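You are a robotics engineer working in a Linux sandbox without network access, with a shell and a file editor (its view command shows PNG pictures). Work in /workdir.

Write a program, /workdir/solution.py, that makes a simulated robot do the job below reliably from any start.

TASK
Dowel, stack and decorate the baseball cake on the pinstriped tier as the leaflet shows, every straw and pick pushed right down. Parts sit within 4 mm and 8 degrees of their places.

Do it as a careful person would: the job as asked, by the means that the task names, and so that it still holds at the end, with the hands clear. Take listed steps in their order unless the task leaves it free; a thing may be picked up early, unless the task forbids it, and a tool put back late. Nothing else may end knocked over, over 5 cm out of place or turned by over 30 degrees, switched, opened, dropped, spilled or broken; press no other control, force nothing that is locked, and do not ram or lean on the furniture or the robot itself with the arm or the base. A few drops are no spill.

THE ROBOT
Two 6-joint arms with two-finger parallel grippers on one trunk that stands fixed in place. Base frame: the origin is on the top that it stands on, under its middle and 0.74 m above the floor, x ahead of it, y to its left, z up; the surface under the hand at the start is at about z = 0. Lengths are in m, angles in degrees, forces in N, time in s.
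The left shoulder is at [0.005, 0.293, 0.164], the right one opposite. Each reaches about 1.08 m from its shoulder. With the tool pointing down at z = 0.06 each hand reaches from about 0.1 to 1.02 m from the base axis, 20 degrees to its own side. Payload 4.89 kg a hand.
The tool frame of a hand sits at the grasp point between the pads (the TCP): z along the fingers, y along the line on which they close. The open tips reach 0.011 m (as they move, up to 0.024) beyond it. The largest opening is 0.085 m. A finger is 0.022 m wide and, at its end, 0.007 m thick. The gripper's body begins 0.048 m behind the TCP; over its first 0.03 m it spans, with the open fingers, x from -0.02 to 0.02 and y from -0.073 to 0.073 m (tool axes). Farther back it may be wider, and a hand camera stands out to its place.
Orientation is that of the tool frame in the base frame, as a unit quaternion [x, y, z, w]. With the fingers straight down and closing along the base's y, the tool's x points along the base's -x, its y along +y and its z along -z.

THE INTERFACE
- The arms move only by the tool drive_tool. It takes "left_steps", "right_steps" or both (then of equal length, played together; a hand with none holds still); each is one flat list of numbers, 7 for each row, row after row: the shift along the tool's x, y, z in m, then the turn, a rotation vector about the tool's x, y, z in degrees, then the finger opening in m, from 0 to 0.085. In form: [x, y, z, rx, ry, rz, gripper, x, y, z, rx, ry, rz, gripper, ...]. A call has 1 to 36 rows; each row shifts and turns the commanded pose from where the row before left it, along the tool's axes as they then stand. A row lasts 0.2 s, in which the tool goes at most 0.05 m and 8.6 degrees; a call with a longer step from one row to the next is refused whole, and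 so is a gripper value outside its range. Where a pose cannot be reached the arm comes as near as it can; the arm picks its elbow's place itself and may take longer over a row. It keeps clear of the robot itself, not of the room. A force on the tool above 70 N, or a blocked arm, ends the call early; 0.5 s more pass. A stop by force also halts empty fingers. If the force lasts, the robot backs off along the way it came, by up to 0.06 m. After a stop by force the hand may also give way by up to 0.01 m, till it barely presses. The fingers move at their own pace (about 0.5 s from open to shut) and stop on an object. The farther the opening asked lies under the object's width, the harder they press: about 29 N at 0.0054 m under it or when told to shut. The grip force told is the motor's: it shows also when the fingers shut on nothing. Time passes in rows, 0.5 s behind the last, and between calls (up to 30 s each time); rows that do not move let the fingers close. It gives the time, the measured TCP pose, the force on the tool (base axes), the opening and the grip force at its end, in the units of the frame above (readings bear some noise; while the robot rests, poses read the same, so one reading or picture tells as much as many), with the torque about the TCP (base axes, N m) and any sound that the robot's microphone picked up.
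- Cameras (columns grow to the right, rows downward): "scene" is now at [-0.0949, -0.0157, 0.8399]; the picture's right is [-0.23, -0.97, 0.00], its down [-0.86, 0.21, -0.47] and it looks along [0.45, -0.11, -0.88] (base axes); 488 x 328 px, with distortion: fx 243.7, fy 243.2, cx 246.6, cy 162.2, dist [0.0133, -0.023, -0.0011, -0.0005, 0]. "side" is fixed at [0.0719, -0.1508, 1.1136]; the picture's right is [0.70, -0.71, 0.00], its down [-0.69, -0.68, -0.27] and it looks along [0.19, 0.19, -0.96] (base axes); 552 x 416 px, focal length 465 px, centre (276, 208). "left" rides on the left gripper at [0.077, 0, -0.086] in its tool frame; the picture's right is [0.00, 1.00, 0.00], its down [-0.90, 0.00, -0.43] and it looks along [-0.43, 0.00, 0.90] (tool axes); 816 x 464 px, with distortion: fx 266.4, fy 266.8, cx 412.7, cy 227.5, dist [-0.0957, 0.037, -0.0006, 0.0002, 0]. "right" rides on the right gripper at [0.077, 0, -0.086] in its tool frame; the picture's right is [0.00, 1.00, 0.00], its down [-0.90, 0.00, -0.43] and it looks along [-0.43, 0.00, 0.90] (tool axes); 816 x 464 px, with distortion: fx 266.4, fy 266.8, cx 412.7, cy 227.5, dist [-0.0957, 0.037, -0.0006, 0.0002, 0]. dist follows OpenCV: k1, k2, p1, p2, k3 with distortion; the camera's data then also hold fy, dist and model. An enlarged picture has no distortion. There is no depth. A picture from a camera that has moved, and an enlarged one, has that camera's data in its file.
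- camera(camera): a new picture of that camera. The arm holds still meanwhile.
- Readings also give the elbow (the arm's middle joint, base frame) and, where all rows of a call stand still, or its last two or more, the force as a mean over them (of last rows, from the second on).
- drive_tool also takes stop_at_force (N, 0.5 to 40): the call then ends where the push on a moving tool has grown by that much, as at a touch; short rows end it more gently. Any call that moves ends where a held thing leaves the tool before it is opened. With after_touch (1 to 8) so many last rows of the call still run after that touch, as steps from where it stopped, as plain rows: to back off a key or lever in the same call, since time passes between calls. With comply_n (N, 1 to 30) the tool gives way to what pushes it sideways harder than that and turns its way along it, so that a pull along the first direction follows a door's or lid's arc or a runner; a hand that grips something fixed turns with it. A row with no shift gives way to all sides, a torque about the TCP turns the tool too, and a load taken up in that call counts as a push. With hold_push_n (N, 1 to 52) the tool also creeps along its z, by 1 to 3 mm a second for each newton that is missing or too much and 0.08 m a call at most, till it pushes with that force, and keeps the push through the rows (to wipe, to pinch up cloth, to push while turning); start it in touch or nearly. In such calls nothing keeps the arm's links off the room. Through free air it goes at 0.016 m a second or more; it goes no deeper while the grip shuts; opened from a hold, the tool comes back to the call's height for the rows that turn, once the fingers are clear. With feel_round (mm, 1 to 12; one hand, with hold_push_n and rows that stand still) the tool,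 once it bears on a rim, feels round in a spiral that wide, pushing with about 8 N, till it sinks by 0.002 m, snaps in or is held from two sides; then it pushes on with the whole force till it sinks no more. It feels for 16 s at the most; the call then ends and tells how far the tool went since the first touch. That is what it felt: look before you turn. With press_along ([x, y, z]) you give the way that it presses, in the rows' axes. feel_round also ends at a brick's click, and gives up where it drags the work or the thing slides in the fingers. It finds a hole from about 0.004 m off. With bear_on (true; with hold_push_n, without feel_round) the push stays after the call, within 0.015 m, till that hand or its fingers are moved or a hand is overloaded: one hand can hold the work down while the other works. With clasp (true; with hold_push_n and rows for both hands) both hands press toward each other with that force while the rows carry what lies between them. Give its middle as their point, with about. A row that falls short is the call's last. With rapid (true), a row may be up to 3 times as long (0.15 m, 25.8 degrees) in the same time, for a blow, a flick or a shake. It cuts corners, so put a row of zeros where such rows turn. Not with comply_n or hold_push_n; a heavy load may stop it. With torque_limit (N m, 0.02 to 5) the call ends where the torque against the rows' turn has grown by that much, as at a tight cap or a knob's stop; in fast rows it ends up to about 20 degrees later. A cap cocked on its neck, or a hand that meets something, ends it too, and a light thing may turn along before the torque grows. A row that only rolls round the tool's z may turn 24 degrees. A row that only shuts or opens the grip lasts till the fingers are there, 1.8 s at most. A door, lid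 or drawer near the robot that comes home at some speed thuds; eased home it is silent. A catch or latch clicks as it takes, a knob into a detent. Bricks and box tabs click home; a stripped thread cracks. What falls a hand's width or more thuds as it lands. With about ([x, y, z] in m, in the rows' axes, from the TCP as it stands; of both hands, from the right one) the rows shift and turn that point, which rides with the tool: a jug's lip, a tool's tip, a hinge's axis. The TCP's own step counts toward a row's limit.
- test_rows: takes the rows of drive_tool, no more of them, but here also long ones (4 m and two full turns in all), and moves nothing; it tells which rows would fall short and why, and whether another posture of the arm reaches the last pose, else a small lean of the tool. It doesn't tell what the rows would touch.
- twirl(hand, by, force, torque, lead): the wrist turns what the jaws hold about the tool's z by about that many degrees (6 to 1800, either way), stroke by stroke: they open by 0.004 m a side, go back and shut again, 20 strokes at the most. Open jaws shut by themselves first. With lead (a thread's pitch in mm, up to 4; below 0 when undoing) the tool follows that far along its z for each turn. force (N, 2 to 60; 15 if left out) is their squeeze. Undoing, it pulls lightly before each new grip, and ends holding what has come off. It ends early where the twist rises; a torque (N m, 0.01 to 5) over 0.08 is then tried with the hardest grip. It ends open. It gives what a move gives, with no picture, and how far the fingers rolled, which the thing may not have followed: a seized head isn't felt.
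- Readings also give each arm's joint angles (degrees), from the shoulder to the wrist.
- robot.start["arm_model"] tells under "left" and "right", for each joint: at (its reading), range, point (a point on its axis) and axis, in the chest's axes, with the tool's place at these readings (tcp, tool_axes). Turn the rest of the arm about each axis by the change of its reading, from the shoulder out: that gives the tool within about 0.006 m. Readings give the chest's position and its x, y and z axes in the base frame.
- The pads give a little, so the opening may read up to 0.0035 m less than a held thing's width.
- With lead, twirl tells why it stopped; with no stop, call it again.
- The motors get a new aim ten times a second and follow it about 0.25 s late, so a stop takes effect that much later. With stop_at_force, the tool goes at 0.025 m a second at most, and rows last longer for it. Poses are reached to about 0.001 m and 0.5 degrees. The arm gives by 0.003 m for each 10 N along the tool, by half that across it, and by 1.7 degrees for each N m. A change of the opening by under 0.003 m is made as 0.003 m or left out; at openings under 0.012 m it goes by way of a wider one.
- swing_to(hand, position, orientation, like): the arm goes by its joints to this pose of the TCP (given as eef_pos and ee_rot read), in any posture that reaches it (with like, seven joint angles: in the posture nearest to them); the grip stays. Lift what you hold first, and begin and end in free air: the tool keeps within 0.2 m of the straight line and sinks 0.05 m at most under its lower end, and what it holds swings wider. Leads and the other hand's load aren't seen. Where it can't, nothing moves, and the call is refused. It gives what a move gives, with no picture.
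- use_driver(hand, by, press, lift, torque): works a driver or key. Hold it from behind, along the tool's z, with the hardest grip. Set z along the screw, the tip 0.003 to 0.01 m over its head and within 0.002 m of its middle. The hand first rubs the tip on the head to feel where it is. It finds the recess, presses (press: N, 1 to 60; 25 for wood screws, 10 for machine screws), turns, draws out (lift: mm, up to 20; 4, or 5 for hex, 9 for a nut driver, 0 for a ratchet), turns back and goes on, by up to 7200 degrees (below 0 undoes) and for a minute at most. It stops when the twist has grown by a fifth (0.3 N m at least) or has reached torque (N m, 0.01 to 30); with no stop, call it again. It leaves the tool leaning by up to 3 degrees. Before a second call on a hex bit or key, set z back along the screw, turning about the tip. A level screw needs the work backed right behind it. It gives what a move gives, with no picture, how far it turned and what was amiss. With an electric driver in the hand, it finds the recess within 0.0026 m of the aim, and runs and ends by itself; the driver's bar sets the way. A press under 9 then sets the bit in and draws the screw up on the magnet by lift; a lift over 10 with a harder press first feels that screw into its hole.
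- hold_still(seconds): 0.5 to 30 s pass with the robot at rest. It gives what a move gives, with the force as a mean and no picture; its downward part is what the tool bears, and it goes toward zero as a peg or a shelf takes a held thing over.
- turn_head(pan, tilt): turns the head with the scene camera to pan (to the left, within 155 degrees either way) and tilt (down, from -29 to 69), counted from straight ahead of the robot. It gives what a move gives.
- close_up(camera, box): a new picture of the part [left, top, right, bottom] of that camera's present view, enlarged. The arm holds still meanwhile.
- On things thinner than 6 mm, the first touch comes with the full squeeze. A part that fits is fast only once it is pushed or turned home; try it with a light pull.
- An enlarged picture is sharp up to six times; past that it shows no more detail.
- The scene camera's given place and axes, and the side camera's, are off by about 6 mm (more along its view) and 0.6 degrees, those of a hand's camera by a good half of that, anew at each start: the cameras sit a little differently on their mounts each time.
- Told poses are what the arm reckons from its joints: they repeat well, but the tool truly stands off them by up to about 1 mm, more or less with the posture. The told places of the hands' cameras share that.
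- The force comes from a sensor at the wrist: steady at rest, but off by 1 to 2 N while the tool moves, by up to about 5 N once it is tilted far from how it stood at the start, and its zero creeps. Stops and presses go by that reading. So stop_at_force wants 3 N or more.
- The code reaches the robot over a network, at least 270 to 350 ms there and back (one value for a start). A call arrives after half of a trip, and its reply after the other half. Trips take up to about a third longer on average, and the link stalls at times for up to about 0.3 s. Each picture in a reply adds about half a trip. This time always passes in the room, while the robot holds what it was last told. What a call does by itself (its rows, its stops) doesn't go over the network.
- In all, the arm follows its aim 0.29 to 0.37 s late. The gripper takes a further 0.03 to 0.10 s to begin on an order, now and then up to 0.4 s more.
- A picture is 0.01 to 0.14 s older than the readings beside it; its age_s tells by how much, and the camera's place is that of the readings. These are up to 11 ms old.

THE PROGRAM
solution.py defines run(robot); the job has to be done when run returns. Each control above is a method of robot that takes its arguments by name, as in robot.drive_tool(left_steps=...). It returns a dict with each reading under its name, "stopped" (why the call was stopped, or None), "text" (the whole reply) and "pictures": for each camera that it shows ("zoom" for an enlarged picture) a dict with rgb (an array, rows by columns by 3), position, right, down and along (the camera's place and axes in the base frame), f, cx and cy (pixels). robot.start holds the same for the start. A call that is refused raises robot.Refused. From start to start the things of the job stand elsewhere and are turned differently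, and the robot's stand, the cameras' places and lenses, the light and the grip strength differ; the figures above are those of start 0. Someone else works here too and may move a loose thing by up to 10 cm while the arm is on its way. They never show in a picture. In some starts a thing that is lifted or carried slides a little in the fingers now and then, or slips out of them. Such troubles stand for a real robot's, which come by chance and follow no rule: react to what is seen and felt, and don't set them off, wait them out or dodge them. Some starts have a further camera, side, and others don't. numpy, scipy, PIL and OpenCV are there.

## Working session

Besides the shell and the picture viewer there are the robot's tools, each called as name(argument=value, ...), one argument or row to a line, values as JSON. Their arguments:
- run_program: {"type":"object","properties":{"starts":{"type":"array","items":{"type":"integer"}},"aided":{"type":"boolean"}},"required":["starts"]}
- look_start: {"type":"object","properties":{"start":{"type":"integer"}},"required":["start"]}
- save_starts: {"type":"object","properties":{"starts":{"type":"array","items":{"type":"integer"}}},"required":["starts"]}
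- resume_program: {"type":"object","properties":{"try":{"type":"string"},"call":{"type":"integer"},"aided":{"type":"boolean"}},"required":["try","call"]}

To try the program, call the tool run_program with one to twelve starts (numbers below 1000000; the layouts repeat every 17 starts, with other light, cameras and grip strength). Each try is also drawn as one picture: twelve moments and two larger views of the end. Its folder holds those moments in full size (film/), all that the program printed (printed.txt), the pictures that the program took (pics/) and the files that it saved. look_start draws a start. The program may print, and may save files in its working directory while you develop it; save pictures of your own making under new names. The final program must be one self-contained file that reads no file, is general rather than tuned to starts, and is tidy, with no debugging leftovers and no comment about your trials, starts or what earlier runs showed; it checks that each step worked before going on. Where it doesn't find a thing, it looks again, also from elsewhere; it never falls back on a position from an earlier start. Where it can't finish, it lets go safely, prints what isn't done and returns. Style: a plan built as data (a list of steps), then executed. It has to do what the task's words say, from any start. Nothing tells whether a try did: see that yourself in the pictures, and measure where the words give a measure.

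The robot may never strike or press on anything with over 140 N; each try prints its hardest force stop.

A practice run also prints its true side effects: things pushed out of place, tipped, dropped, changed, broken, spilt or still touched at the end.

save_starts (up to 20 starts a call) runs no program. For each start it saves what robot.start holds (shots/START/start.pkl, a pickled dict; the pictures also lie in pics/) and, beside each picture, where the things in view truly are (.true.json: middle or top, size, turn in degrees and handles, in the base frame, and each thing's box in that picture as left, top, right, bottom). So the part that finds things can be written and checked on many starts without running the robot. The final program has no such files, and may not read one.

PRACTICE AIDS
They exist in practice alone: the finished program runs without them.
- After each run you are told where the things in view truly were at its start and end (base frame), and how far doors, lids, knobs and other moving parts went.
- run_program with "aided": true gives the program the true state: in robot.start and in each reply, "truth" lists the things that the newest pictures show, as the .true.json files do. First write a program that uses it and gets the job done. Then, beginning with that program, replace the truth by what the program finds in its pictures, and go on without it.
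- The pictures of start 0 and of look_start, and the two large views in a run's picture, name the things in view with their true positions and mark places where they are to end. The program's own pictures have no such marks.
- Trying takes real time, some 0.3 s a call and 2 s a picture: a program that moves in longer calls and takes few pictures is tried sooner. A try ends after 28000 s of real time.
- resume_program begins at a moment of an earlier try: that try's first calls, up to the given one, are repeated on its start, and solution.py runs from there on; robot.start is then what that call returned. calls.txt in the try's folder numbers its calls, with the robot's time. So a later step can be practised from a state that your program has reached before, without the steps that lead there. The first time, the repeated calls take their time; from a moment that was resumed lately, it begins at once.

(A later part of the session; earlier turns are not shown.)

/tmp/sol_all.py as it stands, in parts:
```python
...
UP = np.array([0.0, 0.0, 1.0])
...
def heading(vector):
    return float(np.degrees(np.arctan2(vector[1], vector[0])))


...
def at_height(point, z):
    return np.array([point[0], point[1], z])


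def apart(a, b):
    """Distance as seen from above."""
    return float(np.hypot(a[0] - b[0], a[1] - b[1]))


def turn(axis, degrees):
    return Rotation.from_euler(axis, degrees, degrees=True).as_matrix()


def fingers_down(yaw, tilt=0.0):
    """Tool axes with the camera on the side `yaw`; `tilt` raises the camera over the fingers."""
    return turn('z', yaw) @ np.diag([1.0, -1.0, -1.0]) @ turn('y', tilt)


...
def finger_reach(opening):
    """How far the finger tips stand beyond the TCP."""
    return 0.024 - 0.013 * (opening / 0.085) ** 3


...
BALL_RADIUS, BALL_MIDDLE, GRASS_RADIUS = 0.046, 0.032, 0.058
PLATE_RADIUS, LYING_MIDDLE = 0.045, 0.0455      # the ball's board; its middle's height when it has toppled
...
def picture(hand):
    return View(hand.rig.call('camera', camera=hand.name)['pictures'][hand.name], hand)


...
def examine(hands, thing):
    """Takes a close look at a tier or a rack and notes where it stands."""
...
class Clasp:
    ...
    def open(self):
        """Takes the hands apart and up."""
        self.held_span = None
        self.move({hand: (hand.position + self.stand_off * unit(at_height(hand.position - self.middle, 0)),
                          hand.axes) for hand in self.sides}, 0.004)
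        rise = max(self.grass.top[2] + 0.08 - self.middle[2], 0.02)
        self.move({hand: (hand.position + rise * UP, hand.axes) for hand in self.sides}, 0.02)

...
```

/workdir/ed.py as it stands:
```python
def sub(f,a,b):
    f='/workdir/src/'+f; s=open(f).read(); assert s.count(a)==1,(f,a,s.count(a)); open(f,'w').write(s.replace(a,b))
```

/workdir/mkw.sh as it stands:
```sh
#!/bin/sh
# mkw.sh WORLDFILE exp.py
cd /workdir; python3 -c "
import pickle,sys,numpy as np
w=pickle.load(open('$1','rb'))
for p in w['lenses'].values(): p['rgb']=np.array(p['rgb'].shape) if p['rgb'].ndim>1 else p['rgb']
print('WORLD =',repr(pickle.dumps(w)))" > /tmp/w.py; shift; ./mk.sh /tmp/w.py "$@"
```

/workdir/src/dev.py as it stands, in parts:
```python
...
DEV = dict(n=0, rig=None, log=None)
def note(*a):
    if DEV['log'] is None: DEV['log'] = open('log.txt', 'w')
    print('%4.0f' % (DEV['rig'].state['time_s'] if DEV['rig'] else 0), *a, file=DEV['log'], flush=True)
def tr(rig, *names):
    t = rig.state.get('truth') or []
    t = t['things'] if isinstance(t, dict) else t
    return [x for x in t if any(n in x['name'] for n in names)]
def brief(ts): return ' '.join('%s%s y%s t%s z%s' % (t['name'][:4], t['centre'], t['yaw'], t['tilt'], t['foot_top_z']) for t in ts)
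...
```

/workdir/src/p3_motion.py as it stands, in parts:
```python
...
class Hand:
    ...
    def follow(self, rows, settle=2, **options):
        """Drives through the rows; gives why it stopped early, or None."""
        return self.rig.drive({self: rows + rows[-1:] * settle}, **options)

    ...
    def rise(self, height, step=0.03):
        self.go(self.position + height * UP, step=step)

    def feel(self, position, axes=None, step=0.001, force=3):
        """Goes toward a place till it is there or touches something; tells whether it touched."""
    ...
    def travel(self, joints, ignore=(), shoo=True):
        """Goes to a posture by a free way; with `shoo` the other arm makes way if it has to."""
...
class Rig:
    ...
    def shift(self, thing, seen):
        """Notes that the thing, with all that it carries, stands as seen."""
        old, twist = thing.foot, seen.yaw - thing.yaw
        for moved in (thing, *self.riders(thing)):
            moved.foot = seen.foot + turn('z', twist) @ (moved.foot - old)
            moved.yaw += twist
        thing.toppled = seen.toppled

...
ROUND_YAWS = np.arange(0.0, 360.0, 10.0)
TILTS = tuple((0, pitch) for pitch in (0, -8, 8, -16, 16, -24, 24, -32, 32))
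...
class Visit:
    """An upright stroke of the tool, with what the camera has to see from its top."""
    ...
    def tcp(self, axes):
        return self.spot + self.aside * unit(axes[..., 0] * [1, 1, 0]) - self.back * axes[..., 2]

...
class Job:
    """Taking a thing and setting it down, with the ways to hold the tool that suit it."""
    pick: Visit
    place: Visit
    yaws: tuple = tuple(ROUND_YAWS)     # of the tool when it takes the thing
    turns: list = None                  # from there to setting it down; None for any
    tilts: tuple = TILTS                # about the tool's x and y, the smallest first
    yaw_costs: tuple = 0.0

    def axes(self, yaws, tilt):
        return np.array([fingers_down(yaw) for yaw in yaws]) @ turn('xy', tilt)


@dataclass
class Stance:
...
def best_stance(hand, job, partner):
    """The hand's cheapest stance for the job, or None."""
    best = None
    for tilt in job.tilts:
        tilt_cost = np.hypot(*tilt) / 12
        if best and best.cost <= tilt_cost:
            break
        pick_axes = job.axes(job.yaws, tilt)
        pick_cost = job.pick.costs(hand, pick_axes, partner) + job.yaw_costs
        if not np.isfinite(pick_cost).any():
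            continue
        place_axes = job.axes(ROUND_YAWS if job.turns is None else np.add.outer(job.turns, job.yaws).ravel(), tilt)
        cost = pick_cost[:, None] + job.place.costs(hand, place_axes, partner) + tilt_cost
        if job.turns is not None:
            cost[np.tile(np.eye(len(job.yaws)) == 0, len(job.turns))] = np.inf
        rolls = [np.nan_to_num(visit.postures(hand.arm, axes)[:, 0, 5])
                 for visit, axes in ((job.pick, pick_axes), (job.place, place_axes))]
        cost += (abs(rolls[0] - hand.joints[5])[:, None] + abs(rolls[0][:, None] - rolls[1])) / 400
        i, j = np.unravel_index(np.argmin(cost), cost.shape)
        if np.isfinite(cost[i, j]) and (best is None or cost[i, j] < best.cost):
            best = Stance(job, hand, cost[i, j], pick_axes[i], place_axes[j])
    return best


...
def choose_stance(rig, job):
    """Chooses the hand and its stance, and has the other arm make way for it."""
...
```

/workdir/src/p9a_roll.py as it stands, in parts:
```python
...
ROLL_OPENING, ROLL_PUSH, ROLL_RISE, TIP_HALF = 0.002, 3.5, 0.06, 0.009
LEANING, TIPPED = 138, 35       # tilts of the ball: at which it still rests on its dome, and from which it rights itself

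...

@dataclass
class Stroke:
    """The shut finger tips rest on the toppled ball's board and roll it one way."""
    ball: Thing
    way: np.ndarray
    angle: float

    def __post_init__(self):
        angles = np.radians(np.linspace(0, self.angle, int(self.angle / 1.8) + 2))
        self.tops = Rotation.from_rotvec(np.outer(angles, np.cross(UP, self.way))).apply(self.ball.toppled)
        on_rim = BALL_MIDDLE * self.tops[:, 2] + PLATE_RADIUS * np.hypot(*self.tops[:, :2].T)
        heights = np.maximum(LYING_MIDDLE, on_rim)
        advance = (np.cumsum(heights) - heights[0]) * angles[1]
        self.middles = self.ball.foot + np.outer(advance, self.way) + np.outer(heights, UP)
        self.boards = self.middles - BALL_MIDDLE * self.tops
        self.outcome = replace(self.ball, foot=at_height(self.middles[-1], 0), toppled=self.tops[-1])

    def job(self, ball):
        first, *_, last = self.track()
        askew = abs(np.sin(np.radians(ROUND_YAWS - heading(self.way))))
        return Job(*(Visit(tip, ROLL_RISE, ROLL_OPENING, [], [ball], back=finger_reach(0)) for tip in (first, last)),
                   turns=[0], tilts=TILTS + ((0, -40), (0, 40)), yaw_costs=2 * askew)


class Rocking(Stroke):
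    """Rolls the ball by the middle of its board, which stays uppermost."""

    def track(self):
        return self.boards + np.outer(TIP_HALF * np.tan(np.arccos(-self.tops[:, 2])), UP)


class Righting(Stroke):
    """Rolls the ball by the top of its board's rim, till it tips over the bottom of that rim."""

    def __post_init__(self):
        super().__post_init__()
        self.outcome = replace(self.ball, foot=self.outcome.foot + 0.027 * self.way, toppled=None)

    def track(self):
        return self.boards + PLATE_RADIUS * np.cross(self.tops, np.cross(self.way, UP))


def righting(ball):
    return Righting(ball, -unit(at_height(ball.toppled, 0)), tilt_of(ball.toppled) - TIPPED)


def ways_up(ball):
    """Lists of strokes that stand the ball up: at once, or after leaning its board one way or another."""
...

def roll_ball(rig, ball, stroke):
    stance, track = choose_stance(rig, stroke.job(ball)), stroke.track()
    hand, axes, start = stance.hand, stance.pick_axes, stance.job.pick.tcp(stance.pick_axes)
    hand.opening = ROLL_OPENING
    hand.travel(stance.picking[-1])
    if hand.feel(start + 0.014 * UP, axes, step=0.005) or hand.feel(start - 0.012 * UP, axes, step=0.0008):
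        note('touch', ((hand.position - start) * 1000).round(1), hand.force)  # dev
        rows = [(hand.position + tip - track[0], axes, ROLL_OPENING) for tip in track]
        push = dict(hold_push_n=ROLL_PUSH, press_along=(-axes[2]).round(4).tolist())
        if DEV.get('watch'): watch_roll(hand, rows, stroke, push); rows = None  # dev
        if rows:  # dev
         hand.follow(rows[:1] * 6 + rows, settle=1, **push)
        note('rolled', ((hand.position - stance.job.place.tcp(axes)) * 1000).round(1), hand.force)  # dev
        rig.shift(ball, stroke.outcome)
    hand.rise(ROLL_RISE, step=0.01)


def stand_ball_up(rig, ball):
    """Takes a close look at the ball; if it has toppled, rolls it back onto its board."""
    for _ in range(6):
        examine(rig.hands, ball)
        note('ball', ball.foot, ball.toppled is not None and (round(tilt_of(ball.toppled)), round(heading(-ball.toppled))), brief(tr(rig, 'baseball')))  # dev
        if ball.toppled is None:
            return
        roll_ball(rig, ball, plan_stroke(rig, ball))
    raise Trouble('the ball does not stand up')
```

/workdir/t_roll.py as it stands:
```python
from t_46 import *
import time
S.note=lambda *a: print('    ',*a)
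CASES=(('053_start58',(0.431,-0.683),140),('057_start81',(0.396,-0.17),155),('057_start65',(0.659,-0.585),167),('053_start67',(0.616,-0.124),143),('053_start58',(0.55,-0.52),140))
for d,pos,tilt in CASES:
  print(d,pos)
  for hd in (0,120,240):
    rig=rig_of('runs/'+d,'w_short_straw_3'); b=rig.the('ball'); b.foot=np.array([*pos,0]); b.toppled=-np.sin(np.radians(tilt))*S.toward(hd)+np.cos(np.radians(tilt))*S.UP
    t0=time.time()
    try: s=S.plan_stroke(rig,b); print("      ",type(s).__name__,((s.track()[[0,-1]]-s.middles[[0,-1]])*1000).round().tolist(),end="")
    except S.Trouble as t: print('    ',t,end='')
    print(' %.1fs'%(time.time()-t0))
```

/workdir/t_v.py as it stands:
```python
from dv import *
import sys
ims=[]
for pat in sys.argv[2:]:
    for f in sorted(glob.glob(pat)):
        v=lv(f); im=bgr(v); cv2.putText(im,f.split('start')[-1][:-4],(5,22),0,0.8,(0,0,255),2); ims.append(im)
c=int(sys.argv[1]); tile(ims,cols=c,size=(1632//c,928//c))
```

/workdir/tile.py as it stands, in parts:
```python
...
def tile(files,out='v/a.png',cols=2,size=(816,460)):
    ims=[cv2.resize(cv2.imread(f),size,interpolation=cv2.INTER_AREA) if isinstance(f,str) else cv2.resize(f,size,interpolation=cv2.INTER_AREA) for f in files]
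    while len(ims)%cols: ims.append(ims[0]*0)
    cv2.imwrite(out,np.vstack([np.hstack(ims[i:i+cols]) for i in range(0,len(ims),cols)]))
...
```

```bash
cd /workdir; cut -c1-200 runs/063_start58/log.txt | head -80
```

```text
 594 topple 0.007086993679404258 [0.9077 0.3304 0.2588]
 604 ball [0.  0.5 0. ]
 623 pinch [  0.1  -0.1 -20.9] 0.0804 18.3
 649 measure ball 0.27 [-22.  10.]
 649 lying 0.18 0.29 [ 0.5451 -0.5367  0.0455] [-0.818  -0.5739 -0.0401]
 649 ball [ 0.5451 -0.5367  0.    ] (92, 35) base[0.538, -0.545, 0.044] y0.0 t108 z[-0.021, 0.108]
 649 strokes [(35, 57)] [ 0.6102 -0.491   0.032 ]
 649 stance right 0.2 0
 674 measure ball 0.27 [ 8. 24.]
 674 lying 0.32 0.38 [ 0.5359 -0.5484  0.0455] [ 0.7972  0.4956 -0.3446]
 674 ball [ 0.5359 -0.5484  0.    ] (110, -148) base[0.538, -0.545, 0.044] y0.0 t108 z[-0.021, 0.108]
 674 strokes [(72, 85), (137, 103)] [ 0.4723 -0.4048  0.032 ]
 674 stance right 0.2 0
 684 touch [-0.  -0.1 17. ] [0.3 0.  0.4]
 686   part 0 [ 0.  -0.2 -2.1] [ 0.1 -0.3  2.4] base[0.538, -0.545, 0.042] y0.0 t108 z[-0.022, 0.107]
 690   part 21 [-0.3  0.1  2. ] [-0.2 -0.5  4.2] base[0.541, -0.537, 0.041] y23.0 t118 z[-0.02, 0.102]
 694   part 43 [-0.9 -0.4  0.3] [-0.3  0.3  2.2] base[0.544, -0.527, 0.04] y38.0 t128 z[-0.027, 0.107]
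 698   part 64 [-0.8  0.4 -4.1] [ 0.5  0.  -0.1] base[0.563, -0.485, 0.04] y52.0 t141 z[-0.027, 0.108]
 702   part 85 [ -0.5   0.4 -17.2] [-0.1 -0.2  1.8] base[0.552, -0.499, 0.04] y51.0 t141 z[-0.029, 0.109]
 702 rolled [-0.5  0.3 -0.3] [-0.1 -0.2  1.8]
 708 measure ball 0.27 [10. -8.]
 708 lying 0.6 0.04 [ 0.5514 -0.4929  0.0455] [ 0.544  -0.3026 -0.7827]
 708 ball [ 0.5514 -0.4929  0.    ] (142, 151) base[0.554, -0.494, 0.04] y52.0 t140 z[-0.025, 0.105]
 708 strokes [(151, 107)] [ 0.4479 -0.4353  0.032 ]
 708 stance right 1.2 0
 726 touch [-0.5  0.  -1. ] [0.4 0.2 0.1]
 728   part 0 [ 0.6 -0.2 -1.5] [ 0.8 -0.1  0.6] base[0.554, -0.494, 0.039] y52.0 t140 z[-0.026, 0.105]
 732   part 21 [ 0.1 -0.1 -4.3] [-0.2 -0.7  3. ] base[0.542, -0.488, 0.04] y55.0 t121 z[-0.027, 0.107]
 736   part 43 [-0.  -0.4 -3.1] [ 0.2 -0.1  1.8] base[0.529, -0.48, 0.043] y59.0 t100 z[-0.018, 0.104]
 740   part 64 [ 0.4 -0.  -3.7] [1.5 0.  2.7] base[0.517, -0.473, 0.046] y62.0 t83 z[-0.013, 0.106]
 744   part 85 [-0.1 -0.1  0.5] [0.1 0.4 2.4] base[0.501, -0.464, 0.055] y66.0 t62 z[-0.012, 0.122]
 748   part 107 [ 0.2 -0.3 -8.1] [0.2 0.  0. ] base[0.537, -0.501, 0.042] y67.0 t111 z[-0.032, 0.117]
 748 rolled [-0.3 -0.2 -9. ] [0.2 0.  0. ]
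 754 measure ball 0.01 [-22.  12.]
 754 lying 0.16 0.19 [ 0.5351 -0.5001  0.0455] [-0.3897  0.9204 -0.0306]
 754 lying 0.18 0.03 [ 0.5605 -0.3578  0.0455] [ 0.5414 -0.4639 -0.7012]
 763 measure ball 0.2 [24. 10.]
 763 lying 0.52 0.07 [ 0.5446 -0.5032  0.0455] [ 0.784  -0.171  -0.5968]
 763 ball [ 0.5446 -0.5032  0.    ] (127, 168) base[0.549, -0.503, 0.041] y58.0 t127 z[-0.034, 0.116]
 763 strokes [(44, 33), (138, 103)] [ 0.4781 -0.4069  0.032 ]
 763 stance right 0.2 0
 781 touch [  0.1  -0.3 -11.1] [ 0.3 -0.1  0.3]
 784   part 0 [ 0.2  0.  -2.3] [-0.2 -0.3  1.8] base[0.557, -0.504, 0.04] y53.0 t139 z[-0.032, 0.111]
 788   part 21 [ 0.2 -0.3 -2.1] [-1.9  0.3  4. ] base[0.57, -0.496, 0.039] y47.0 t142 z[-0.024, 0.102]
```

```bash
cd /workdir; ls runs/063_start58/pics | tail -32 | tr '\n' ' '; grep -n camera runs/063_start58/calls.txt | tail -22 | cut -c1-100; cat tile.py
```

```text
314_right.json 314_right.png 316_right.json 316_right.png 318_right.json 318_right.png 320_right.json 320_right.png 323_zoom.json 323_zoom.png 329_right.json 329_right.png 331_right.json 331_right.png 333_right.json 333_right.png 335_right.json 335_right.png 337_right.json 337_right.png 339_right.json 339_right.png 342_zoom.json 342_zoom.png 343_right.json 343_right.png 345_zoom.json 345_zoom.png 351_right.json 351_right.png 353_right.json 353_right.png 2:2 2.4 s camera
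3:3 3.0 s camera
30:30 80.5 s camera
265:265 686.5 s camera
267:267 690.5 s camera
269:269 694.5 s camera
271:271 698.5 s camera
273:273 702.5 s camera
281:281 728.3 s camera
283:283 732.2 s camera
285:285 736.3 s camera
287:287 740.3 s camera
289:289 744.3 s camera
291:291 748.2 s camera
295:295 755.3 s camera
302:302 784.1 s camera
304:304 788.1 s camera
import cv2,numpy as np,sys
def tile(files,out='v/a.png',cols=2,size=(816,460)):
    ims=[cv2.resize(cv2.imread(f),size,interpolation=cv2.INTER_AREA) if isinstance(f,str) else cv2.resize(f,size,interpolation=cv2.INTER_AREA) for f in files]
    while len(ims)%cols: ims.append(ims[0]*0)
    cv2.imwrite(out,np.vstack([np.hstack(ims[i:i+cols]) for i in range(0,len(ims),cols)]))
if __name__=='__main__':
    d=sys.argv[1]; tile([f'{d}/{n}.png' for n in sys.argv[2:]])
```

```bash
cd /workdir; python3 -c "
from tile import *
d='runs/063_start58/pics/'
tile([cv2.imread(d+'%d_right.png'%n)[200:464,230:600] for n in (329,331,333,335,337,339)],cols=3,size=(540,385))"
```

```text
(no output)
```

View /workdir/v/a.png

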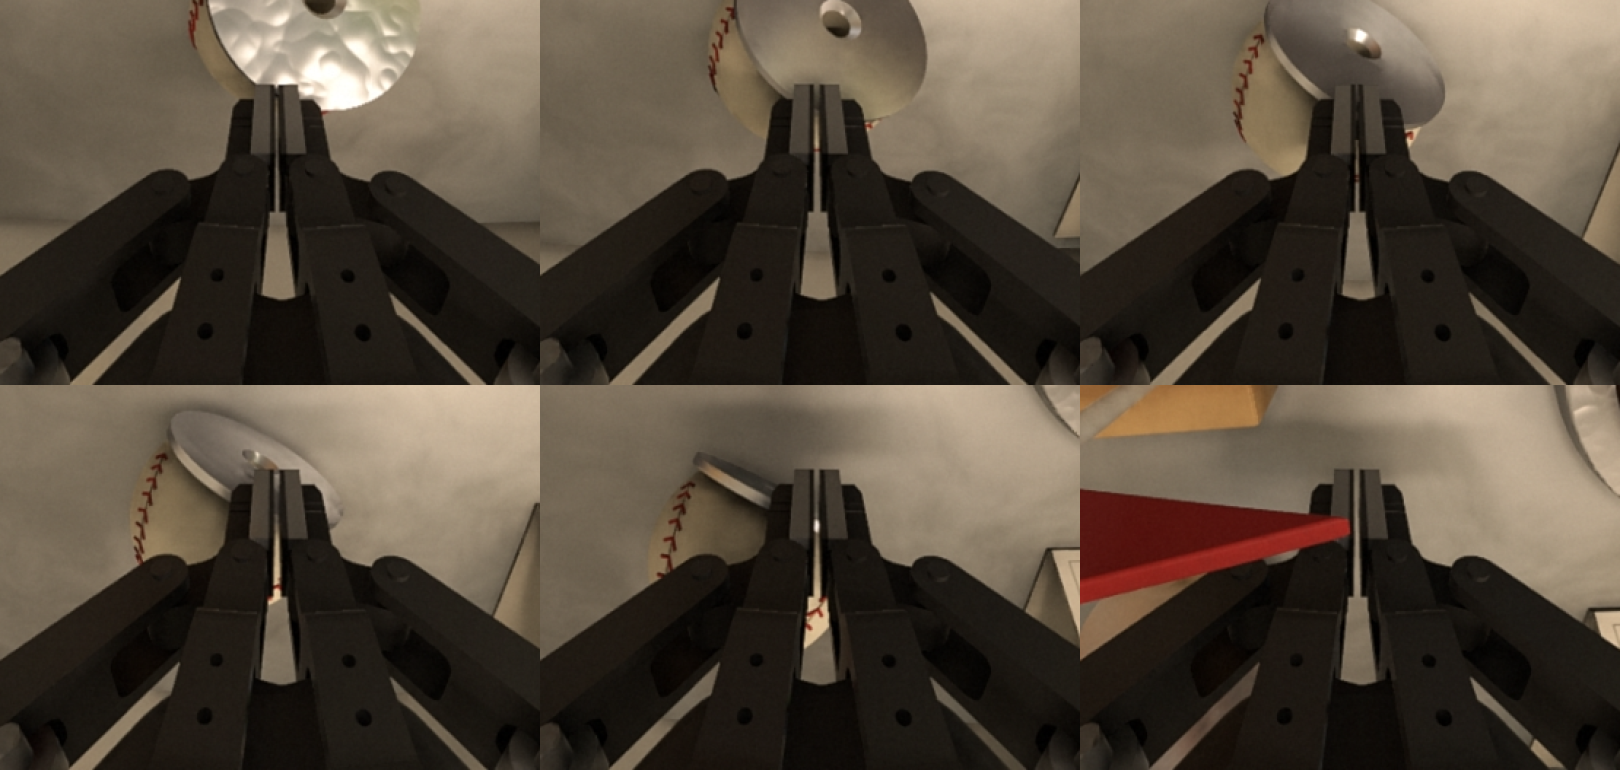

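```bash
cd /workdir; ls runs/063_start58/*.pkl; python3 t_v.py 2 'runs/063_start58/00[2-5]_examine_ball.pkl'
```

```text
runs/063_start58/001_pre_ball.pkl
runs/063_start58/002_examine_ball.pkl
runs/063_start58/003_examine_ball.pkl
runs/063_start58/004_examine_ball.pkl
runs/063_start58/005_examine_ball.pkl
runs/063_start58/006_relocate.pkl
runs/063_start58/007_examine_ball.pkl
```

View /workdir/v/a.png

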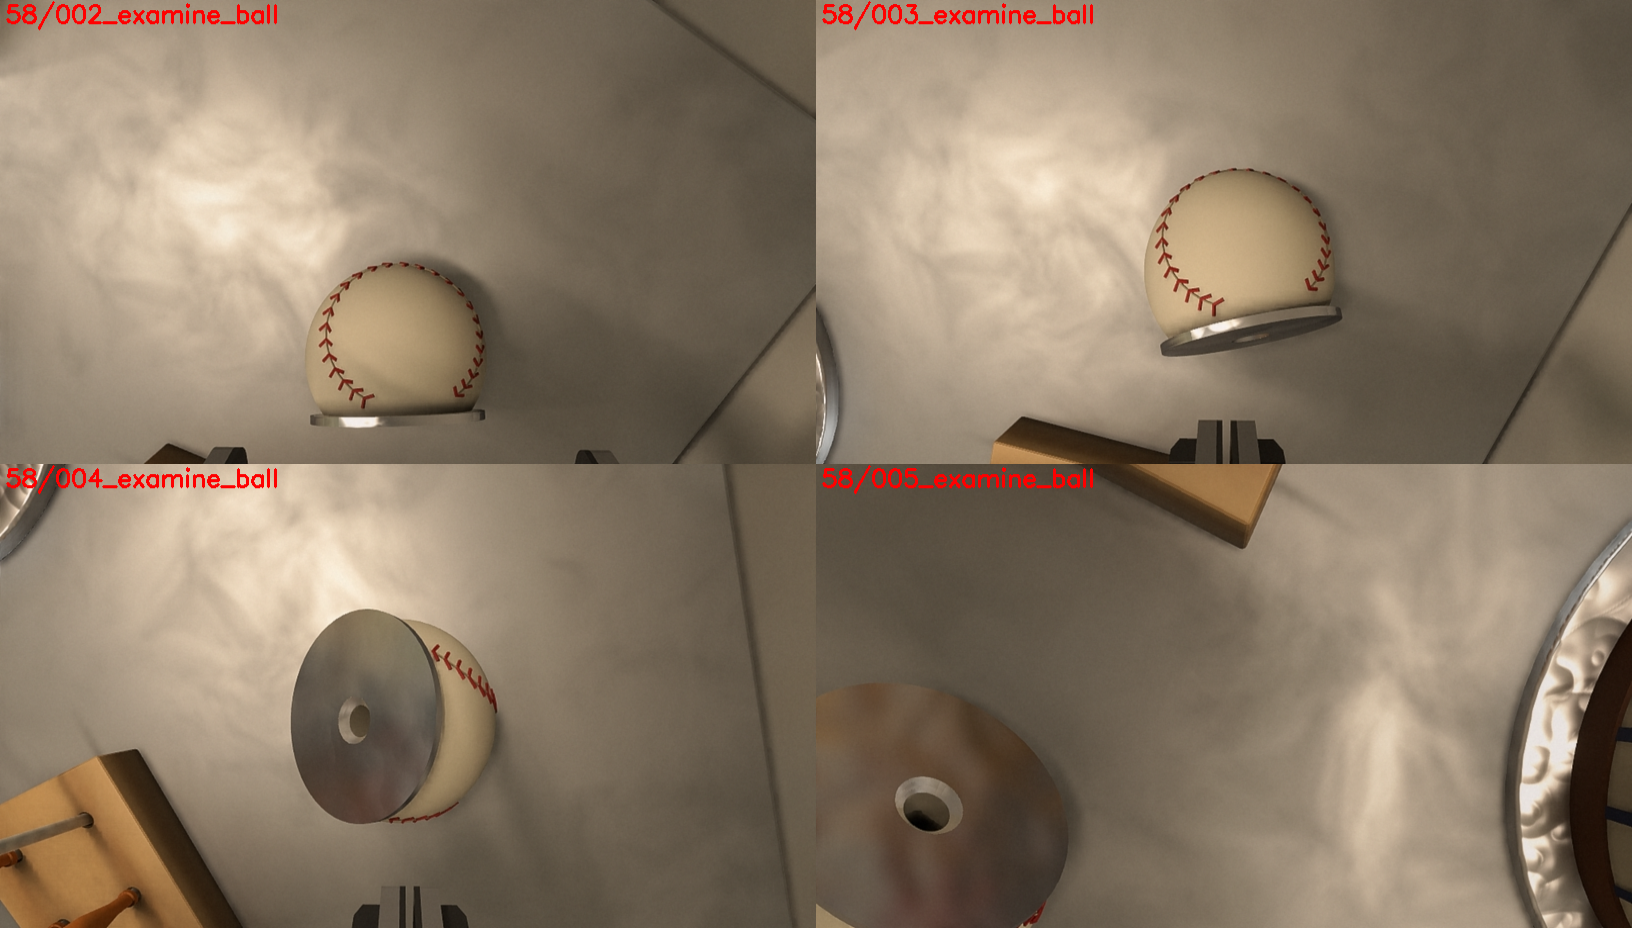

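```bash
cd /workdir; cat > /tmp/ed1.py <<'E'
from ed import sub
sub('p3_motion.py','''    yaw_costs: tuple = 0.0

    def axes(self, yaws, tilt):
        return np.array([fingers_down(yaw) for yaw in yaws]) @ turn('xy', tilt)
''','''    yaw_costs: tuple = 0.0
    lean: tuple = (0.0, 0.0, 0.0)       # of the whole tool, as a rotation vector in the base frame (degrees)

    def axes(self, yaws, tilt):
        lean = Rotation.from_rotvec(self.lean, degrees=True).as_matrix()
        return lean @ np.array([fingers_down(yaw) for yaw in yaws]) @ turn('xy', tilt)
''')
sub('p9a_roll.py','''        askew = abs(np.sin(np.radians(ROUND_YAWS - heading(self.way))))
        return Job(*(Visit(tip, ROLL_RISE, ROLL_OPENING, [], [ball], back=finger_reach(0)) for tip in (first, last)),
                   turns=[0], tilts=TILTS + ((0, -40), (0, 40)), yaw_costs=2 * askew)
''','''        return Job(*(Visit(tip, ROLL_RISE, ROLL_OPENING, [], [ball], back=finger_reach(0)) for tip in (first, last)),
                   turns=[0], tilts=TILTS + ((0, -40), (0, 40)))
''')
sub('p9a_roll.py','''        return self.boards + PLATE_RADIUS * np.cross(self.tops, np.cross(self.way, UP))
''','''        return self.boards + PLATE_RADIUS * np.cross(self.tops, np.cross(self.way, UP))

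    def job(self, ball):
        """The fingers lean ahead, to stay clear of the dome when the ball tips."""
        askew = abs(np.sin(np.radians(ROUND_YAWS - heading(self.way))))
        return replace(super().job(ball), lean=24 * np.cross(UP, self.way), yaw_costs=3 * askew,
                       tilts=((0, 0), (0, 7), (0, -7), (12, 0), (-12, 0), (22, 0), (-22, 0)))
''')
sub('p9a_roll.py','''def stand_ball_up(rig, ball):
    """Takes a close look at the ball; if it has toppled, rolls it back onto its board."""
    for _ in range(6):
        examine(rig.hands, ball)
''','''def examine_ball(rig, ball):
    """Takes a close look at the ball, and more while a toppled one is not where it was thought to be."""
    for _ in range(3):
        was = ball.foot
        examine(rig.hands, ball)
        if ball.toppled is None or apart(was, ball.foot) < 0.012:
            return


def stand_ball_up(rig, ball):
    """If the ball has toppled, rolls it back onto its board."""
    for _ in range(6):
        examine_ball(rig, ball)
''')
sub('p9a_roll.py','LEANING, TIPPED = 138, 35 ','LEANING, TIPPED = 138, 38 ')
E
python3 /tmp/ed1.py; python3 t_roll.py | grep -v Rock; sed -i 's/+ 200/+ 230/' e27.py; ./mkw.sh runs/053_start58/w_short_straw_3.world e27.py
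```

```text
053_start58 (0.431, -0.683)
     the ball lies where it cannot be stood up 0.3s
     strokes [(2, 47), (60, 100)] [ 0.525 -0.584  0.032]
     strokes [(37, 78), (15, 100)] [ 0.589 -0.617  0.032]
057_start81 (0.396, -0.17)
     strokes [(-99, 39), (-60, 100)] [ 0.448 -0.299  0.032]
     strokes [(-69, 67), (-75, 100)] [ 0.444 -0.329  0.032]
     strokes [(-36, 32), (-75, 100)] [ 0.446 -0.294  0.032]
057_start65 (0.659, -0.585)
     strokes [(122, 48), (105, 100)] [ 0.61  -0.444  0.032]
     strokes [(120, 29), (120, 100)] [ 0.591 -0.467  0.032]
     strokes [(131, 45), (150, 100)] [ 0.538 -0.502  0.032]
053_start67 (0.616, -0.124)
     strokes [(-124, 53), (-75, 100)] [ 0.622 -0.268  0.032]
     the ball lies where it cannot be stood up 2.6s
     the ball lies where it cannot be stood up 1.8s
053_start58 (0.55, -0.52)
     strokes [(101, 25), (30, 100)] [ 0.644 -0.444  0.032]
     strokes [(120, 102)] [ 0.493 -0.421  0.032]
       Righting [[7.0, -12.0, 53.0], [-28.0, 48.0, 2.0]] 0.2s
     strokes [(98, 69), (135, 100)] [ 0.462 -0.386  0.032]
```

resume_program(
  try="053_start58",
  call=232,
  aided=true,
)

```text
start 58: the program crashed; ended at 748 s after 62 calls; force stops 0; side effects: none; picture: runs/064_start58/film.png
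truly, at the start (base frame, m): pinstriped tier middle [0.352, -0.223, 0.054], turned -90.0 degrees; grass tier middle [0.442, 0.009, 0.031], turned -87.0 degrees; baseball tier middle [0.517, -0.555, 0.039], turned -144.0 degrees; long dowel straw middle [0.238, -0.054, 0.067], turned 86.0 degrees; long dowel straw middle [0.291, 0.034, 0.067], turned 86.0 degrees; long dowel straw middle [0.288, -0.011, 0.067], turned 86.0 degrees; long dowel straw middle [0.284, -0.057, 0.067], turned 86.0 degrees; short dowel straw middle [0.249, 0.084, 0.049], turned 86.0 degrees; short dowel straw middle [0.245, 0.038, 0.049], turned 86.0 degrees; short dowel straw middle [0.242, -0.008, 0.049], turned 86.0 degrees; centre rod middle [0.295, 0.08, 0.099], turned 86.0 degrees; bat candle middle [0.331, -0.486, 0.063], turned 95.0 degrees; bat candle middle [0.335, -0.532, 0.063], turned 95.0 degrees; bat candle middle [0.339, -0.578, 0.063], turned 95.0 degrees; bat candle middle [0.343, -0.624, 0.063], turned 95.0 degrees; bat candle middle [0.381, -0.528, 0.063], turned 95.0 degrees
truly, at the end (base frame, m): pinstriped tier middle [0.352, -0.223, 0.054], turned -90.0 degrees; grass tier middle [0.351, -0.222, 0.138], turned -91.0 degrees; baseball tier middle [0.573, -0.499, 0.04], turned 32.0 degrees; short dowel straw middle [0.383, -0.223, 0.14], turned 123.0 degrees; centre rod middle [0.351, -0.223, 0.106], turned 66.0 degrees; bat candle middle [0.331, -0.486, 0.063], turned 95.0 degrees; bat candle middle [0.335, -0.532, 0.063], turned 95.0 degrees; bat candle middle [0.339, -0.578, 0.063], turned 95.0 degrees; bat candle middle [0.343, -0.624, 0.063], turned 95.0 degrees; bat candle middle [0.381, -0.528, 0.063], turned 95.0 degrees; pennant middle [0.375, -0.454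, 0.072], turned 95.0 degrees; pennant middle [0.392, -0.648, 0.072], turned -85.0 degrees; star topper middle [0.385, -0.574, 0.061], turned -85.0 degrees; topper holder middle [0.36, -0.553, 0.02], turned -85.0 degrees; cake leaflet middle [0.632, -0.07, 0.133], turned -90.0 degrees; dowel holder middle [0.266, 0.013, 0.02], turned -94.0 degrees
Traceback (most recent call last):
  File "solution.py", line 2868, in run
    stand_ball_up(rig, ball)
    ~~~~~~~~~~~~~^^^^^^^^^^^
  File "solution.py", line 2621, in stand_ball_up
    examine_ball(rig, ball)
    ~~~~~~~~~~~~^^^^^^^^^^^
  File "solution.py", line 2613, in examine_ball
    examine(rig.hands, ball)
    ~~~~~~~^^^^^^^^^^^^^^^^^
  File "solution.py", line 1662, in examine
    relocate(rig, thing, hand, ruled_out)
    ~~~~~~~~^^^^^^^^^^^^^^^^^^^^^^^^^^^^^
  File "solution.py", line 1623, in relocate
    for reach, view in zip((0.2, 0.2, 0.3, 0.3, 0.4, 0.4, 0.4, 0.4), views):
                       ~~~^^^^^^^^^^^^^^^^^^^^^^^^^^^^^^^^^^^^^^^^^^^^^^^^^
  File "solution.py", line 1536, in other_viewpoints
    spots += [np.array([0.64, (room.right_wall + room.leaflet_end) / 2, 0.05])] * (room.leaflet_end > room.right_wall)
             ~~~~~~~~~~~~~~~~~~~~~~~~~~~~~~~~~~~~~~~~~~~~~~~~~~~~~~~~~~~~~~~~~~~^~~~~~~~~~~~~~~~~~~~~~~~~~~~~~~~~~~~~~
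TypeError: can't multiply sequence by non-int of type 'numpy.bool'
```

```bash
cd /workdir; cut -c1-200 runs/064_start58/log.txt | head -80
```

```text
 594 topple 0.007086993679404258 [0.9077 0.3304 0.2588]
 604 ball [-0.5  0.5  0. ]
 622 pinch [  0.7  -0.1 -25.8] 0.0804 18.2
 647 measure ball 0.29 [-18. -16.]
 647 lying 0.52 0.08 [ 0.5739 -0.5303  0.0455] [ 0.1979  0.3529 -0.9145]
 652 measure ball 0.29 [ -6. -12.]
 652 lying 0.49 0.1 [ 0.576  -0.5305  0.0455] [ 0.2386  0.3702 -0.8978]
 652 ball [ 0.576  -0.5305  0.    ] (154, -123) base[0.575, -0.528, 0.04] y21.0 t154 z[-0.024, 0.103]
 652 strokes [(104, 57), (132, 100)] [ 0.4894 -0.4028  0.032 ]
 652 stance right 0.0 0
 666 touch [ 0.1 -0.6  1.8] [ 0.3 -0.2  0.4]
 669   part 0 [ 0.4  0.5 -1.4] [0.4 0.3 2.8] base[0.576, -0.527, 0.039] y21.0 t155 z[-0.024, 0.102]
 673   part 21 [-0.2 -0.5 -2.4] [ 0.9 -0.5  3.5] base[0.573, -0.514, 0.038] y27.0 t163 z[-0.017, 0.093]
 677   part 43 [-0.4 -0.3 -3.9] [ 0.2 -0.3  0.6] base[0.571, -0.503, 0.039] y32.0 t155 z[-0.022, 0.101]
 680   part 57 [ -0.9  -0.6 -10.6] [ 0.4 -0.1  1. ] base[0.572, -0.498, 0.039] y32.0 t152 z[-0.021, 0.1]
 680 rolled [-0.8 -1.2 -8.9] [ 0.4 -0.1  1. ]
 686 measure ball 0.01 [ 12. -16.]
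 686 lying 0.61 0.08 [ 0.5739 -0.4965  0.0455] [ 0.3455 -0.2885 -0.893 ]
 691 measure ball 0.14 [ 22. -18.]
 691 lying 0.64 0.08 [ 0.5732 -0.4966  0.0455] [ 0.3212 -0.3072 -0.8958]
 691 ball [ 0.5732 -0.4966  0.    ] (154, 136) base[0.573, -0.499, 0.04] y32.0 t154 z[-0.02, 0.099]
 691 strokes [(136, 116)] [ 0.4826 -0.4099  0.032 ]
 691 stance right 1.1 24
 714 touch [ 0.1  0.7 -2.5] [-0.8 -0.2  1.6]
 717   part 0 [-0.2  0.1 -1. ] [-0.5 -0.5  2.9] base[0.574, -0.5, 0.039] y32.0 t156 z[-0.019, 0.097]
 721   part 21 [  0.4  -0.1 -14. ] [-0.4 -0.7  0.2] base[0.573, -0.499, 0.04] y32.0 t154 z[-0.02, 0.099]
 725   part 43 [ -0.4  -0.4 -27.6] [-0.1 -0.2  0.2] base[0.573, -0.499, 0.04] y32.0 t154 z[-0.02, 0.099]
 729   part 64 [  0.6   0.1 -39.7] [-0.7 -0.5  0.5] base[0.573, -0.499, 0.04] y32.0 t154 z[-0.02, 0.099]
 733   part 85 [  0.5   0.3 -52.3] [-0.5 -0.4  0.4] base[0.573, -0.499, 0.04] y32.0 t154 z[-0.02, 0.099]
 737   part 107 [  2.2  -1.9 -58.2] [ 3.7 -5.2 12. ] base[0.573, -0.499, 0.04] y32.0 t154 z[-0.02, 0.099]
 740   part 116 [  2.7  -2.1 -48. ] [ 4.5 -5.9 10.2] base[0.573, -0.499, 0.04] y32.0 t154 z[-0.02, 0.099]
 740 rolled [  2.8  -1.4 -50.5] [ 4.5 -5.9 10.2]
 746 measure ball 0.04 [-4. 22.]
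 746 lying 0.2 -0.09 [ 0.2682 -0.3077  0.0455] [-0.14    0.9741 -0.1774]
 746 lying 0.24 -0.09 [ 0.1546 -0.3592  0.0455] [-0.8592  0.1845 -0.4773]
```

```bash
cd /workdir; cat > /tmp/ed1.py <<'E'
from ed import sub
sub('p6_survey.py','''    spots += [np.array([0.64, (room.right_wall + room.leaflet_end) / 2, 0.05])] * (room.leaflet_end > room.right_wall)
''','''    if room.leaflet_end > room.right_wall:
        spots.append(np.array([0.64, (room.right_wall + room.leaflet_end) / 2, 0.05]))
''')
sub('p3_motion.py','''    lean: tuple = (0.0, 0.0, 0.0)       # of the whole tool, as a rotation vector in the base frame (degrees)

    def axes(self, yaws, tilt):
        lean = Rotation.from_rotvec(self.lean, degrees=True).as_matrix()
        return lean @ np.array([fingers_down(yaw) for yaw in yaws]) @ turn('xy', tilt)
''','''    lean: tuple = (0.0, 0.0, 0.0)       # a further turn on the way, as a rotation vector in the base frame (rad)

    def pick_axes(self, tilt):
        return np.array([fingers_down(yaw) for yaw in self.yaws]) @ turn('xy', tilt)

    def place_axes(self, tilt):
        yaws = ROUND_YAWS if self.turns is None else np.add.outer(self.turns, self.yaws).ravel()
        return Rotation.from_rotvec(self.lean).as_matrix() @ replace(self, yaws=yaws).pick_axes(tilt)
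''')
sub('p3_motion.py','pick_axes = job.axes(job.yaws, tilt)','pick_axes = job.pick_axes(tilt)')
sub('p3_motion.py','''job.axes(ROUND_YAWS if job.turns is None else np.add.outer(job.turns, job.yaws).ravel(), tilt)''','job.place_axes(tilt)')
s=open('src/p9a_roll.py').read()
a=s.index('@dataclass\nclass Stroke'); b=s.index('def righting(ball)')
s=s[:a]+'''@dataclass
class Stroke:
    """The shut finger tips rest on the toppled ball's board and roll it one way."""
    ball: Thing
    way: np.ndarray
    angle: float

    def __post_init__(self):
        self.axis = np.cross(UP, self.way)
        angles = np.radians(np.linspace(0, self.angle, int(self.angle / 1.8) + 2))
        self.tops = Rotation.from_rotvec(np.outer(angles, self.axis)).apply(self.ball.toppled)
        on_rim = BALL_MIDDLE * self.tops[:, 2] + PLATE_RADIUS * np.hypot(*self.tops[:, :2].T)
        heights = np.maximum(LYING_MIDDLE, on_rim)
        advance = (np.cumsum(heights) - heights[0]) * angles[1]
        self.middles = self.ball.foot + np.outer(advance, self.way) + np.outer(heights, UP)
        self.boards = self.middles - BALL_MIDDLE * self.tops
        self.outcome = replace(self.ball, foot=at_height(self.middles[-1], 0), toppled=self.tops[-1])

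    def leans(self):
        """The fingers lean ahead with the board once that is past upright, to stay clear of the dome."""
        return np.outer(np.arcsin(np.clip(self.tops[:, 2], 0, 0.47)), self.axis)

    def job(self, ball):
        first, *_, last = self.track()
        askew = abs(np.sin(np.radians(ROUND_YAWS - heading(self.way))))
        return Job(*(Visit(tip, ROLL_RISE, ROLL_OPENING, [], [ball], back=finger_reach(0)) for tip in (first, last)),
                   turns=[0], tilts=self.tilts, yaw_costs=2 * askew, lean=self.leans()[-1])


class Rocking(Stroke):
    """Rolls the ball by the middle of its board, which stays uppermost."""
    tilts = TILTS + ((0, -40), (0, 40))

    def track(self):
        return self.boards + np.outer(TIP_HALF * np.tan(np.arccos(-self.tops[:, 2])), UP)


class Righting(Stroke):
    """Rolls the ball by the top of its board's rim, till it tips over the bottom of that rim."""
    tilts = ((0, 0), (0, 7), (0, -7), (12, 0), (-12, 0), (22, 0), (-22, 0))

    def __post_init__(self):
        super().__post_init__()
        self.outcome = replace(self.ball, foot=self.outcome.foot + 0.027 * self.way, toppled=None)

    def track(self):
        return self.boards + PLATE_RADIUS * np.cross(self.axis, self.tops)


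'''+s[b:]
a=s.index('def roll_ball'); b=s.index('def examine_ball')
s=s[:a]+'''def ride_board(hand, stroke):
    """Follows the stroke with a light push, bit by bit; tells whether the finger tips stayed on the board."""
    track, tip = stroke.track(), hand.position + finger_reach(0) * hand.axes[:, 2]
    poses = list(zip(track + tip - track[0], Rotation.from_rotvec(stroke.leans()).as_matrix() @ hand.axes))
    poses, sunk = poses[:1] * 6 + poses, 0.0
    for first in range(0, len(poses), 13):
        rows = [(tip - finger_reach(0) * axes[:, 2] - sunk * UP, axes, ROLL_OPENING)
                for tip, axes in poses[first:first + 13]]
        hand.follow(rows, settle=0, hold_push_n=ROLL_PUSH, press_along=(-hand.axes[2]).round(4).tolist())
        sunk += rows[-1][0][2] - hand.position[2]
        DEV.get('watch') and picture(hand)  # dev
        note('  part', first, round(sunk * 1000, 1), hand.force, brief(tr(hand.rig, 'baseball')))  # dev
        if sunk > 0.022:
            return first > len(poses) / 2
    return True


def roll_ball(rig, ball, stroke):
    stance = choose_stance(rig, stroke.job(ball))
    hand, axes, start = stance.hand, stance.pick_axes, stance.job.pick.tcp(stance.pick_axes)
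    hand.opening = ROLL_OPENING
    hand.travel(stance.picking[-1])
    touched = hand.feel(start + 0.014 * UP, axes, step=0.005) or hand.feel(start - 0.012 * UP, axes, step=0.0008)
    note('touch', touched, ((hand.position - start) * 1000).round(1), hand.force)  # dev
    if touched and ride_board(hand, stroke):
        rig.shift(ball, stroke.outcome)
    hand.rise(ROLL_RISE, step=0.01)


'''+s[b:]
open('src/p9a_roll.py','w').write(s)
E
python3 /tmp/ed1.py; grep -n "\.axes(" src/p*.py; python3 t_roll.py | tail -32; sed -i '/^def watch_roll/,$d' e27.py;  ./mkw.sh runs/053_start58/w_short_straw_3.world e27.py
```

```text
053_start58 (0.431, -0.683)
     the ball lies where it cannot be stood up 0.2s
     the ball lies where it cannot be stood up 1.5s
     strokes [(37, 78), (15, 100)] [ 0.589 -0.617  0.032]
       Rocking [[-10.0, -18.0, 32.0], [21.0, 6.0, 32.0]] 0.9s
057_start81 (0.396, -0.17)
     strokes [(-99, 39), (-60, 100)] [ 0.448 -0.299  0.032]
       Rocking [[14.0, 0.0, 33.0], [11.0, -19.0, 32.0]] 0.6s
     strokes [(-69, 67), (-75, 100)] [ 0.444 -0.329  0.032]
       Rocking [[-7.0, 12.0, 33.0], [6.0, -21.0, 32.0]] 0.7s
     strokes [(-36, 32), (-75, 100)] [ 0.446 -0.294  0.032]
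       Rocking [[-7.0, -12.0, 33.0], [6.0, -21.0, 32.0]] 0.6s
057_start65 (0.659, -0.585)
     the ball lies where it cannot be stood up 3.5s
     the ball lies where it cannot be stood up 2.8s
     strokes [(118, 48), (135, 100)] [ 0.561 -0.472  0.032]
       Rocking [[-4.0, -6.0, 33.0], [-15.0, 15.0, 32.0]] 1.1s
053_start67 (0.616, -0.124)
     strokes [(-132, 61), (-90, 100)] [ 0.584 -0.273  0.032]
       Rocking [[19.0, 0.0, 32.0], [0.0, -21.0, 32.0]] 1.7s
     the ball lies where it cannot be stood up 2.7s
     the ball lies where it cannot be stood up 2.4s
053_start58 (0.55, -0.52)
     strokes [(110, 37), (45, 100)] [ 0.62  -0.413  0.032]
       Rocking [[21.0, 0.0, 32.0], [15.0, 15.0, 32.0]] 1.2s
     strokes [(120, 102)] [ 0.493 -0.421  0.032]
       Righting [[7.0, -12.0, 53.0], [-28.0, 48.0, 2.0]] 0.4s
     strokes [(98, 69), (135, 100)] [ 0.462 -0.386  0.032]
       Rocking [[-10.0, -18.0, 32.0], [-15.0, 15.0, 32.0]] 2.6s
```

resume_program(
  try="053_start58",
  call=232,
  aided=true,
)

```text
start 58: the program crashed; ended at 834 s after 86 calls; force stops 0; side effects: none; picture: runs/065_start58/film.png
truly, at the start (base frame, m): pinstriped tier middle [0.352, -0.223, 0.054], turned -90.0 degrees; grass tier middle [0.442, 0.009, 0.031], turned -87.0 degrees; baseball tier middle [0.517, -0.555, 0.039], turned -144.0 degrees; long dowel straw middle [0.238, -0.054, 0.067], turned 86.0 degrees; long dowel straw middle [0.291, 0.034, 0.067], turned 86.0 degrees; long dowel straw middle [0.288, -0.011, 0.067], turned 86.0 degrees; long dowel straw middle [0.284, -0.057, 0.067], turned 86.0 degrees; short dowel straw middle [0.249, 0.084, 0.049], turned 86.0 degrees; short dowel straw middle [0.245, 0.038, 0.049], turned 86.0 degrees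; short dowel straw middle [0.242, -0.008, 0.049], turned 86.0 degrees; centre rod middle [0.295, 0.08, 0.099], turned 86.0 degrees; bat candle middle [0.331, -0.486, 0.063], turned 95.0 degrees; bat candle middle [0.335, -0.532, 0.063], turned 95.0 degrees; bat candle middle [0.339, -0.578, 0.063], turned 95.0 degrees; bat candle middle [0.343, -0.624, 0.063], turned 95.0 degrees; bat candle middle [0.381, -0.528, 0.063], turned 95.0 degrees
truly, at the end (base frame, m): pinstriped tier middle [0.352, -0.223, 0.054], turned -90.0 degrees; grass tier middle [0.352, -0.222, 0.138], turned -91.0 degrees; baseball tier middle [0.561, -0.502, 0.04], turned 34.0 degrees; short dowel straw middle [0.383, -0.223, 0.14], turned 123.0 degrees; short dowel straw middle [0.336, -0.195, 0.14], turned 100.0 degrees; short dowel straw middle [0.336, -0.249, 0.14], turned 83.0 degrees; centre rod middle [0.352, -0.223, 0.106], turned 66.0 degrees; bat candle middle [0.331, -0.486, 0.063], turned 95.0 degrees; bat candle middle [0.335, -0.532, 0.063], turned 95.0 degrees; bat candle middle [0.339, -0.578, 0.063], turned 95.0 degrees; bat candle middle [0.381, -0.528, 0.063], turned 95.0 degrees; pennant middle [0.375, -0.454, 0.072], turned 95.0 degrees; pennant middle [0.392, -0.648, 0.072], turned -85.0 degrees; dowel holder middle [0.266, 0.013, 0.02], turned -94.0 degrees; narrow spacer middle [0.322, 0.189, 0.023], turned -90.0 degrees; wide spacer middle [0.388, 0.189, 0.03], turned -90.0 degrees
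Traceback (most recent call last):
  File "solution.py", line 2886, in run
    stand_ball_up(rig, ball)
    ~~~~~~~~~~~~~^^^^^^^^^^^
  File "solution.py", line 2639, in stand_ball_up
    examine_ball(rig, ball)
    ~~~~~~~~~~~~^^^^^^^^^^^
  File "solution.py", line 2631, in examine_ball
    examine(rig.hands, ball)
    ~~~~~~~^^^^^^^^^^^^^^^^^
  File "solution.py", line 1655, in examine
    hand = go_and_look(hands, thing.top, distance, ignore=[thing, *rig.riders(thing)])
  File "solution.py", line 949, in go_and_look
    hand.travel(joints)
    ~~~~~~~~~~~^^^^^^^^
  File "solution.py", line 569, in travel
    self.check(self.follow(self.along(path)))
               ~~~~~~~~~~~^^^^^^^^^^^^^^^^^^
  File "solution.py", line 520, in follow
    return self.rig.drive({self: rows + rows[-1:] * settle}, **options)
           ~~~~~~~~~~~~~~^^^^^^^^^^^^^^^^^^^^^^^^^^^^^^^^^^^^^^^^^^^^^^
  File "solution.py", line 645, in drive
    stopped = self.call('drive_tool', **chunk, **options)['stopped']
              ~~~~~~~~~^^^^^^^^^^^^^^^^^^^^^^^^^^^^^^^^^^
  File "solution.py", line 630, in call
    assert self.state['time_s'] < DEV.get('limit', 2400), 'time limit'  # dev
           ^^^^^^^^^^^^^^^^^^^^^^^^^^^^^^^^^^^^^^^^^^^^^
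AssertionError: time limit
```

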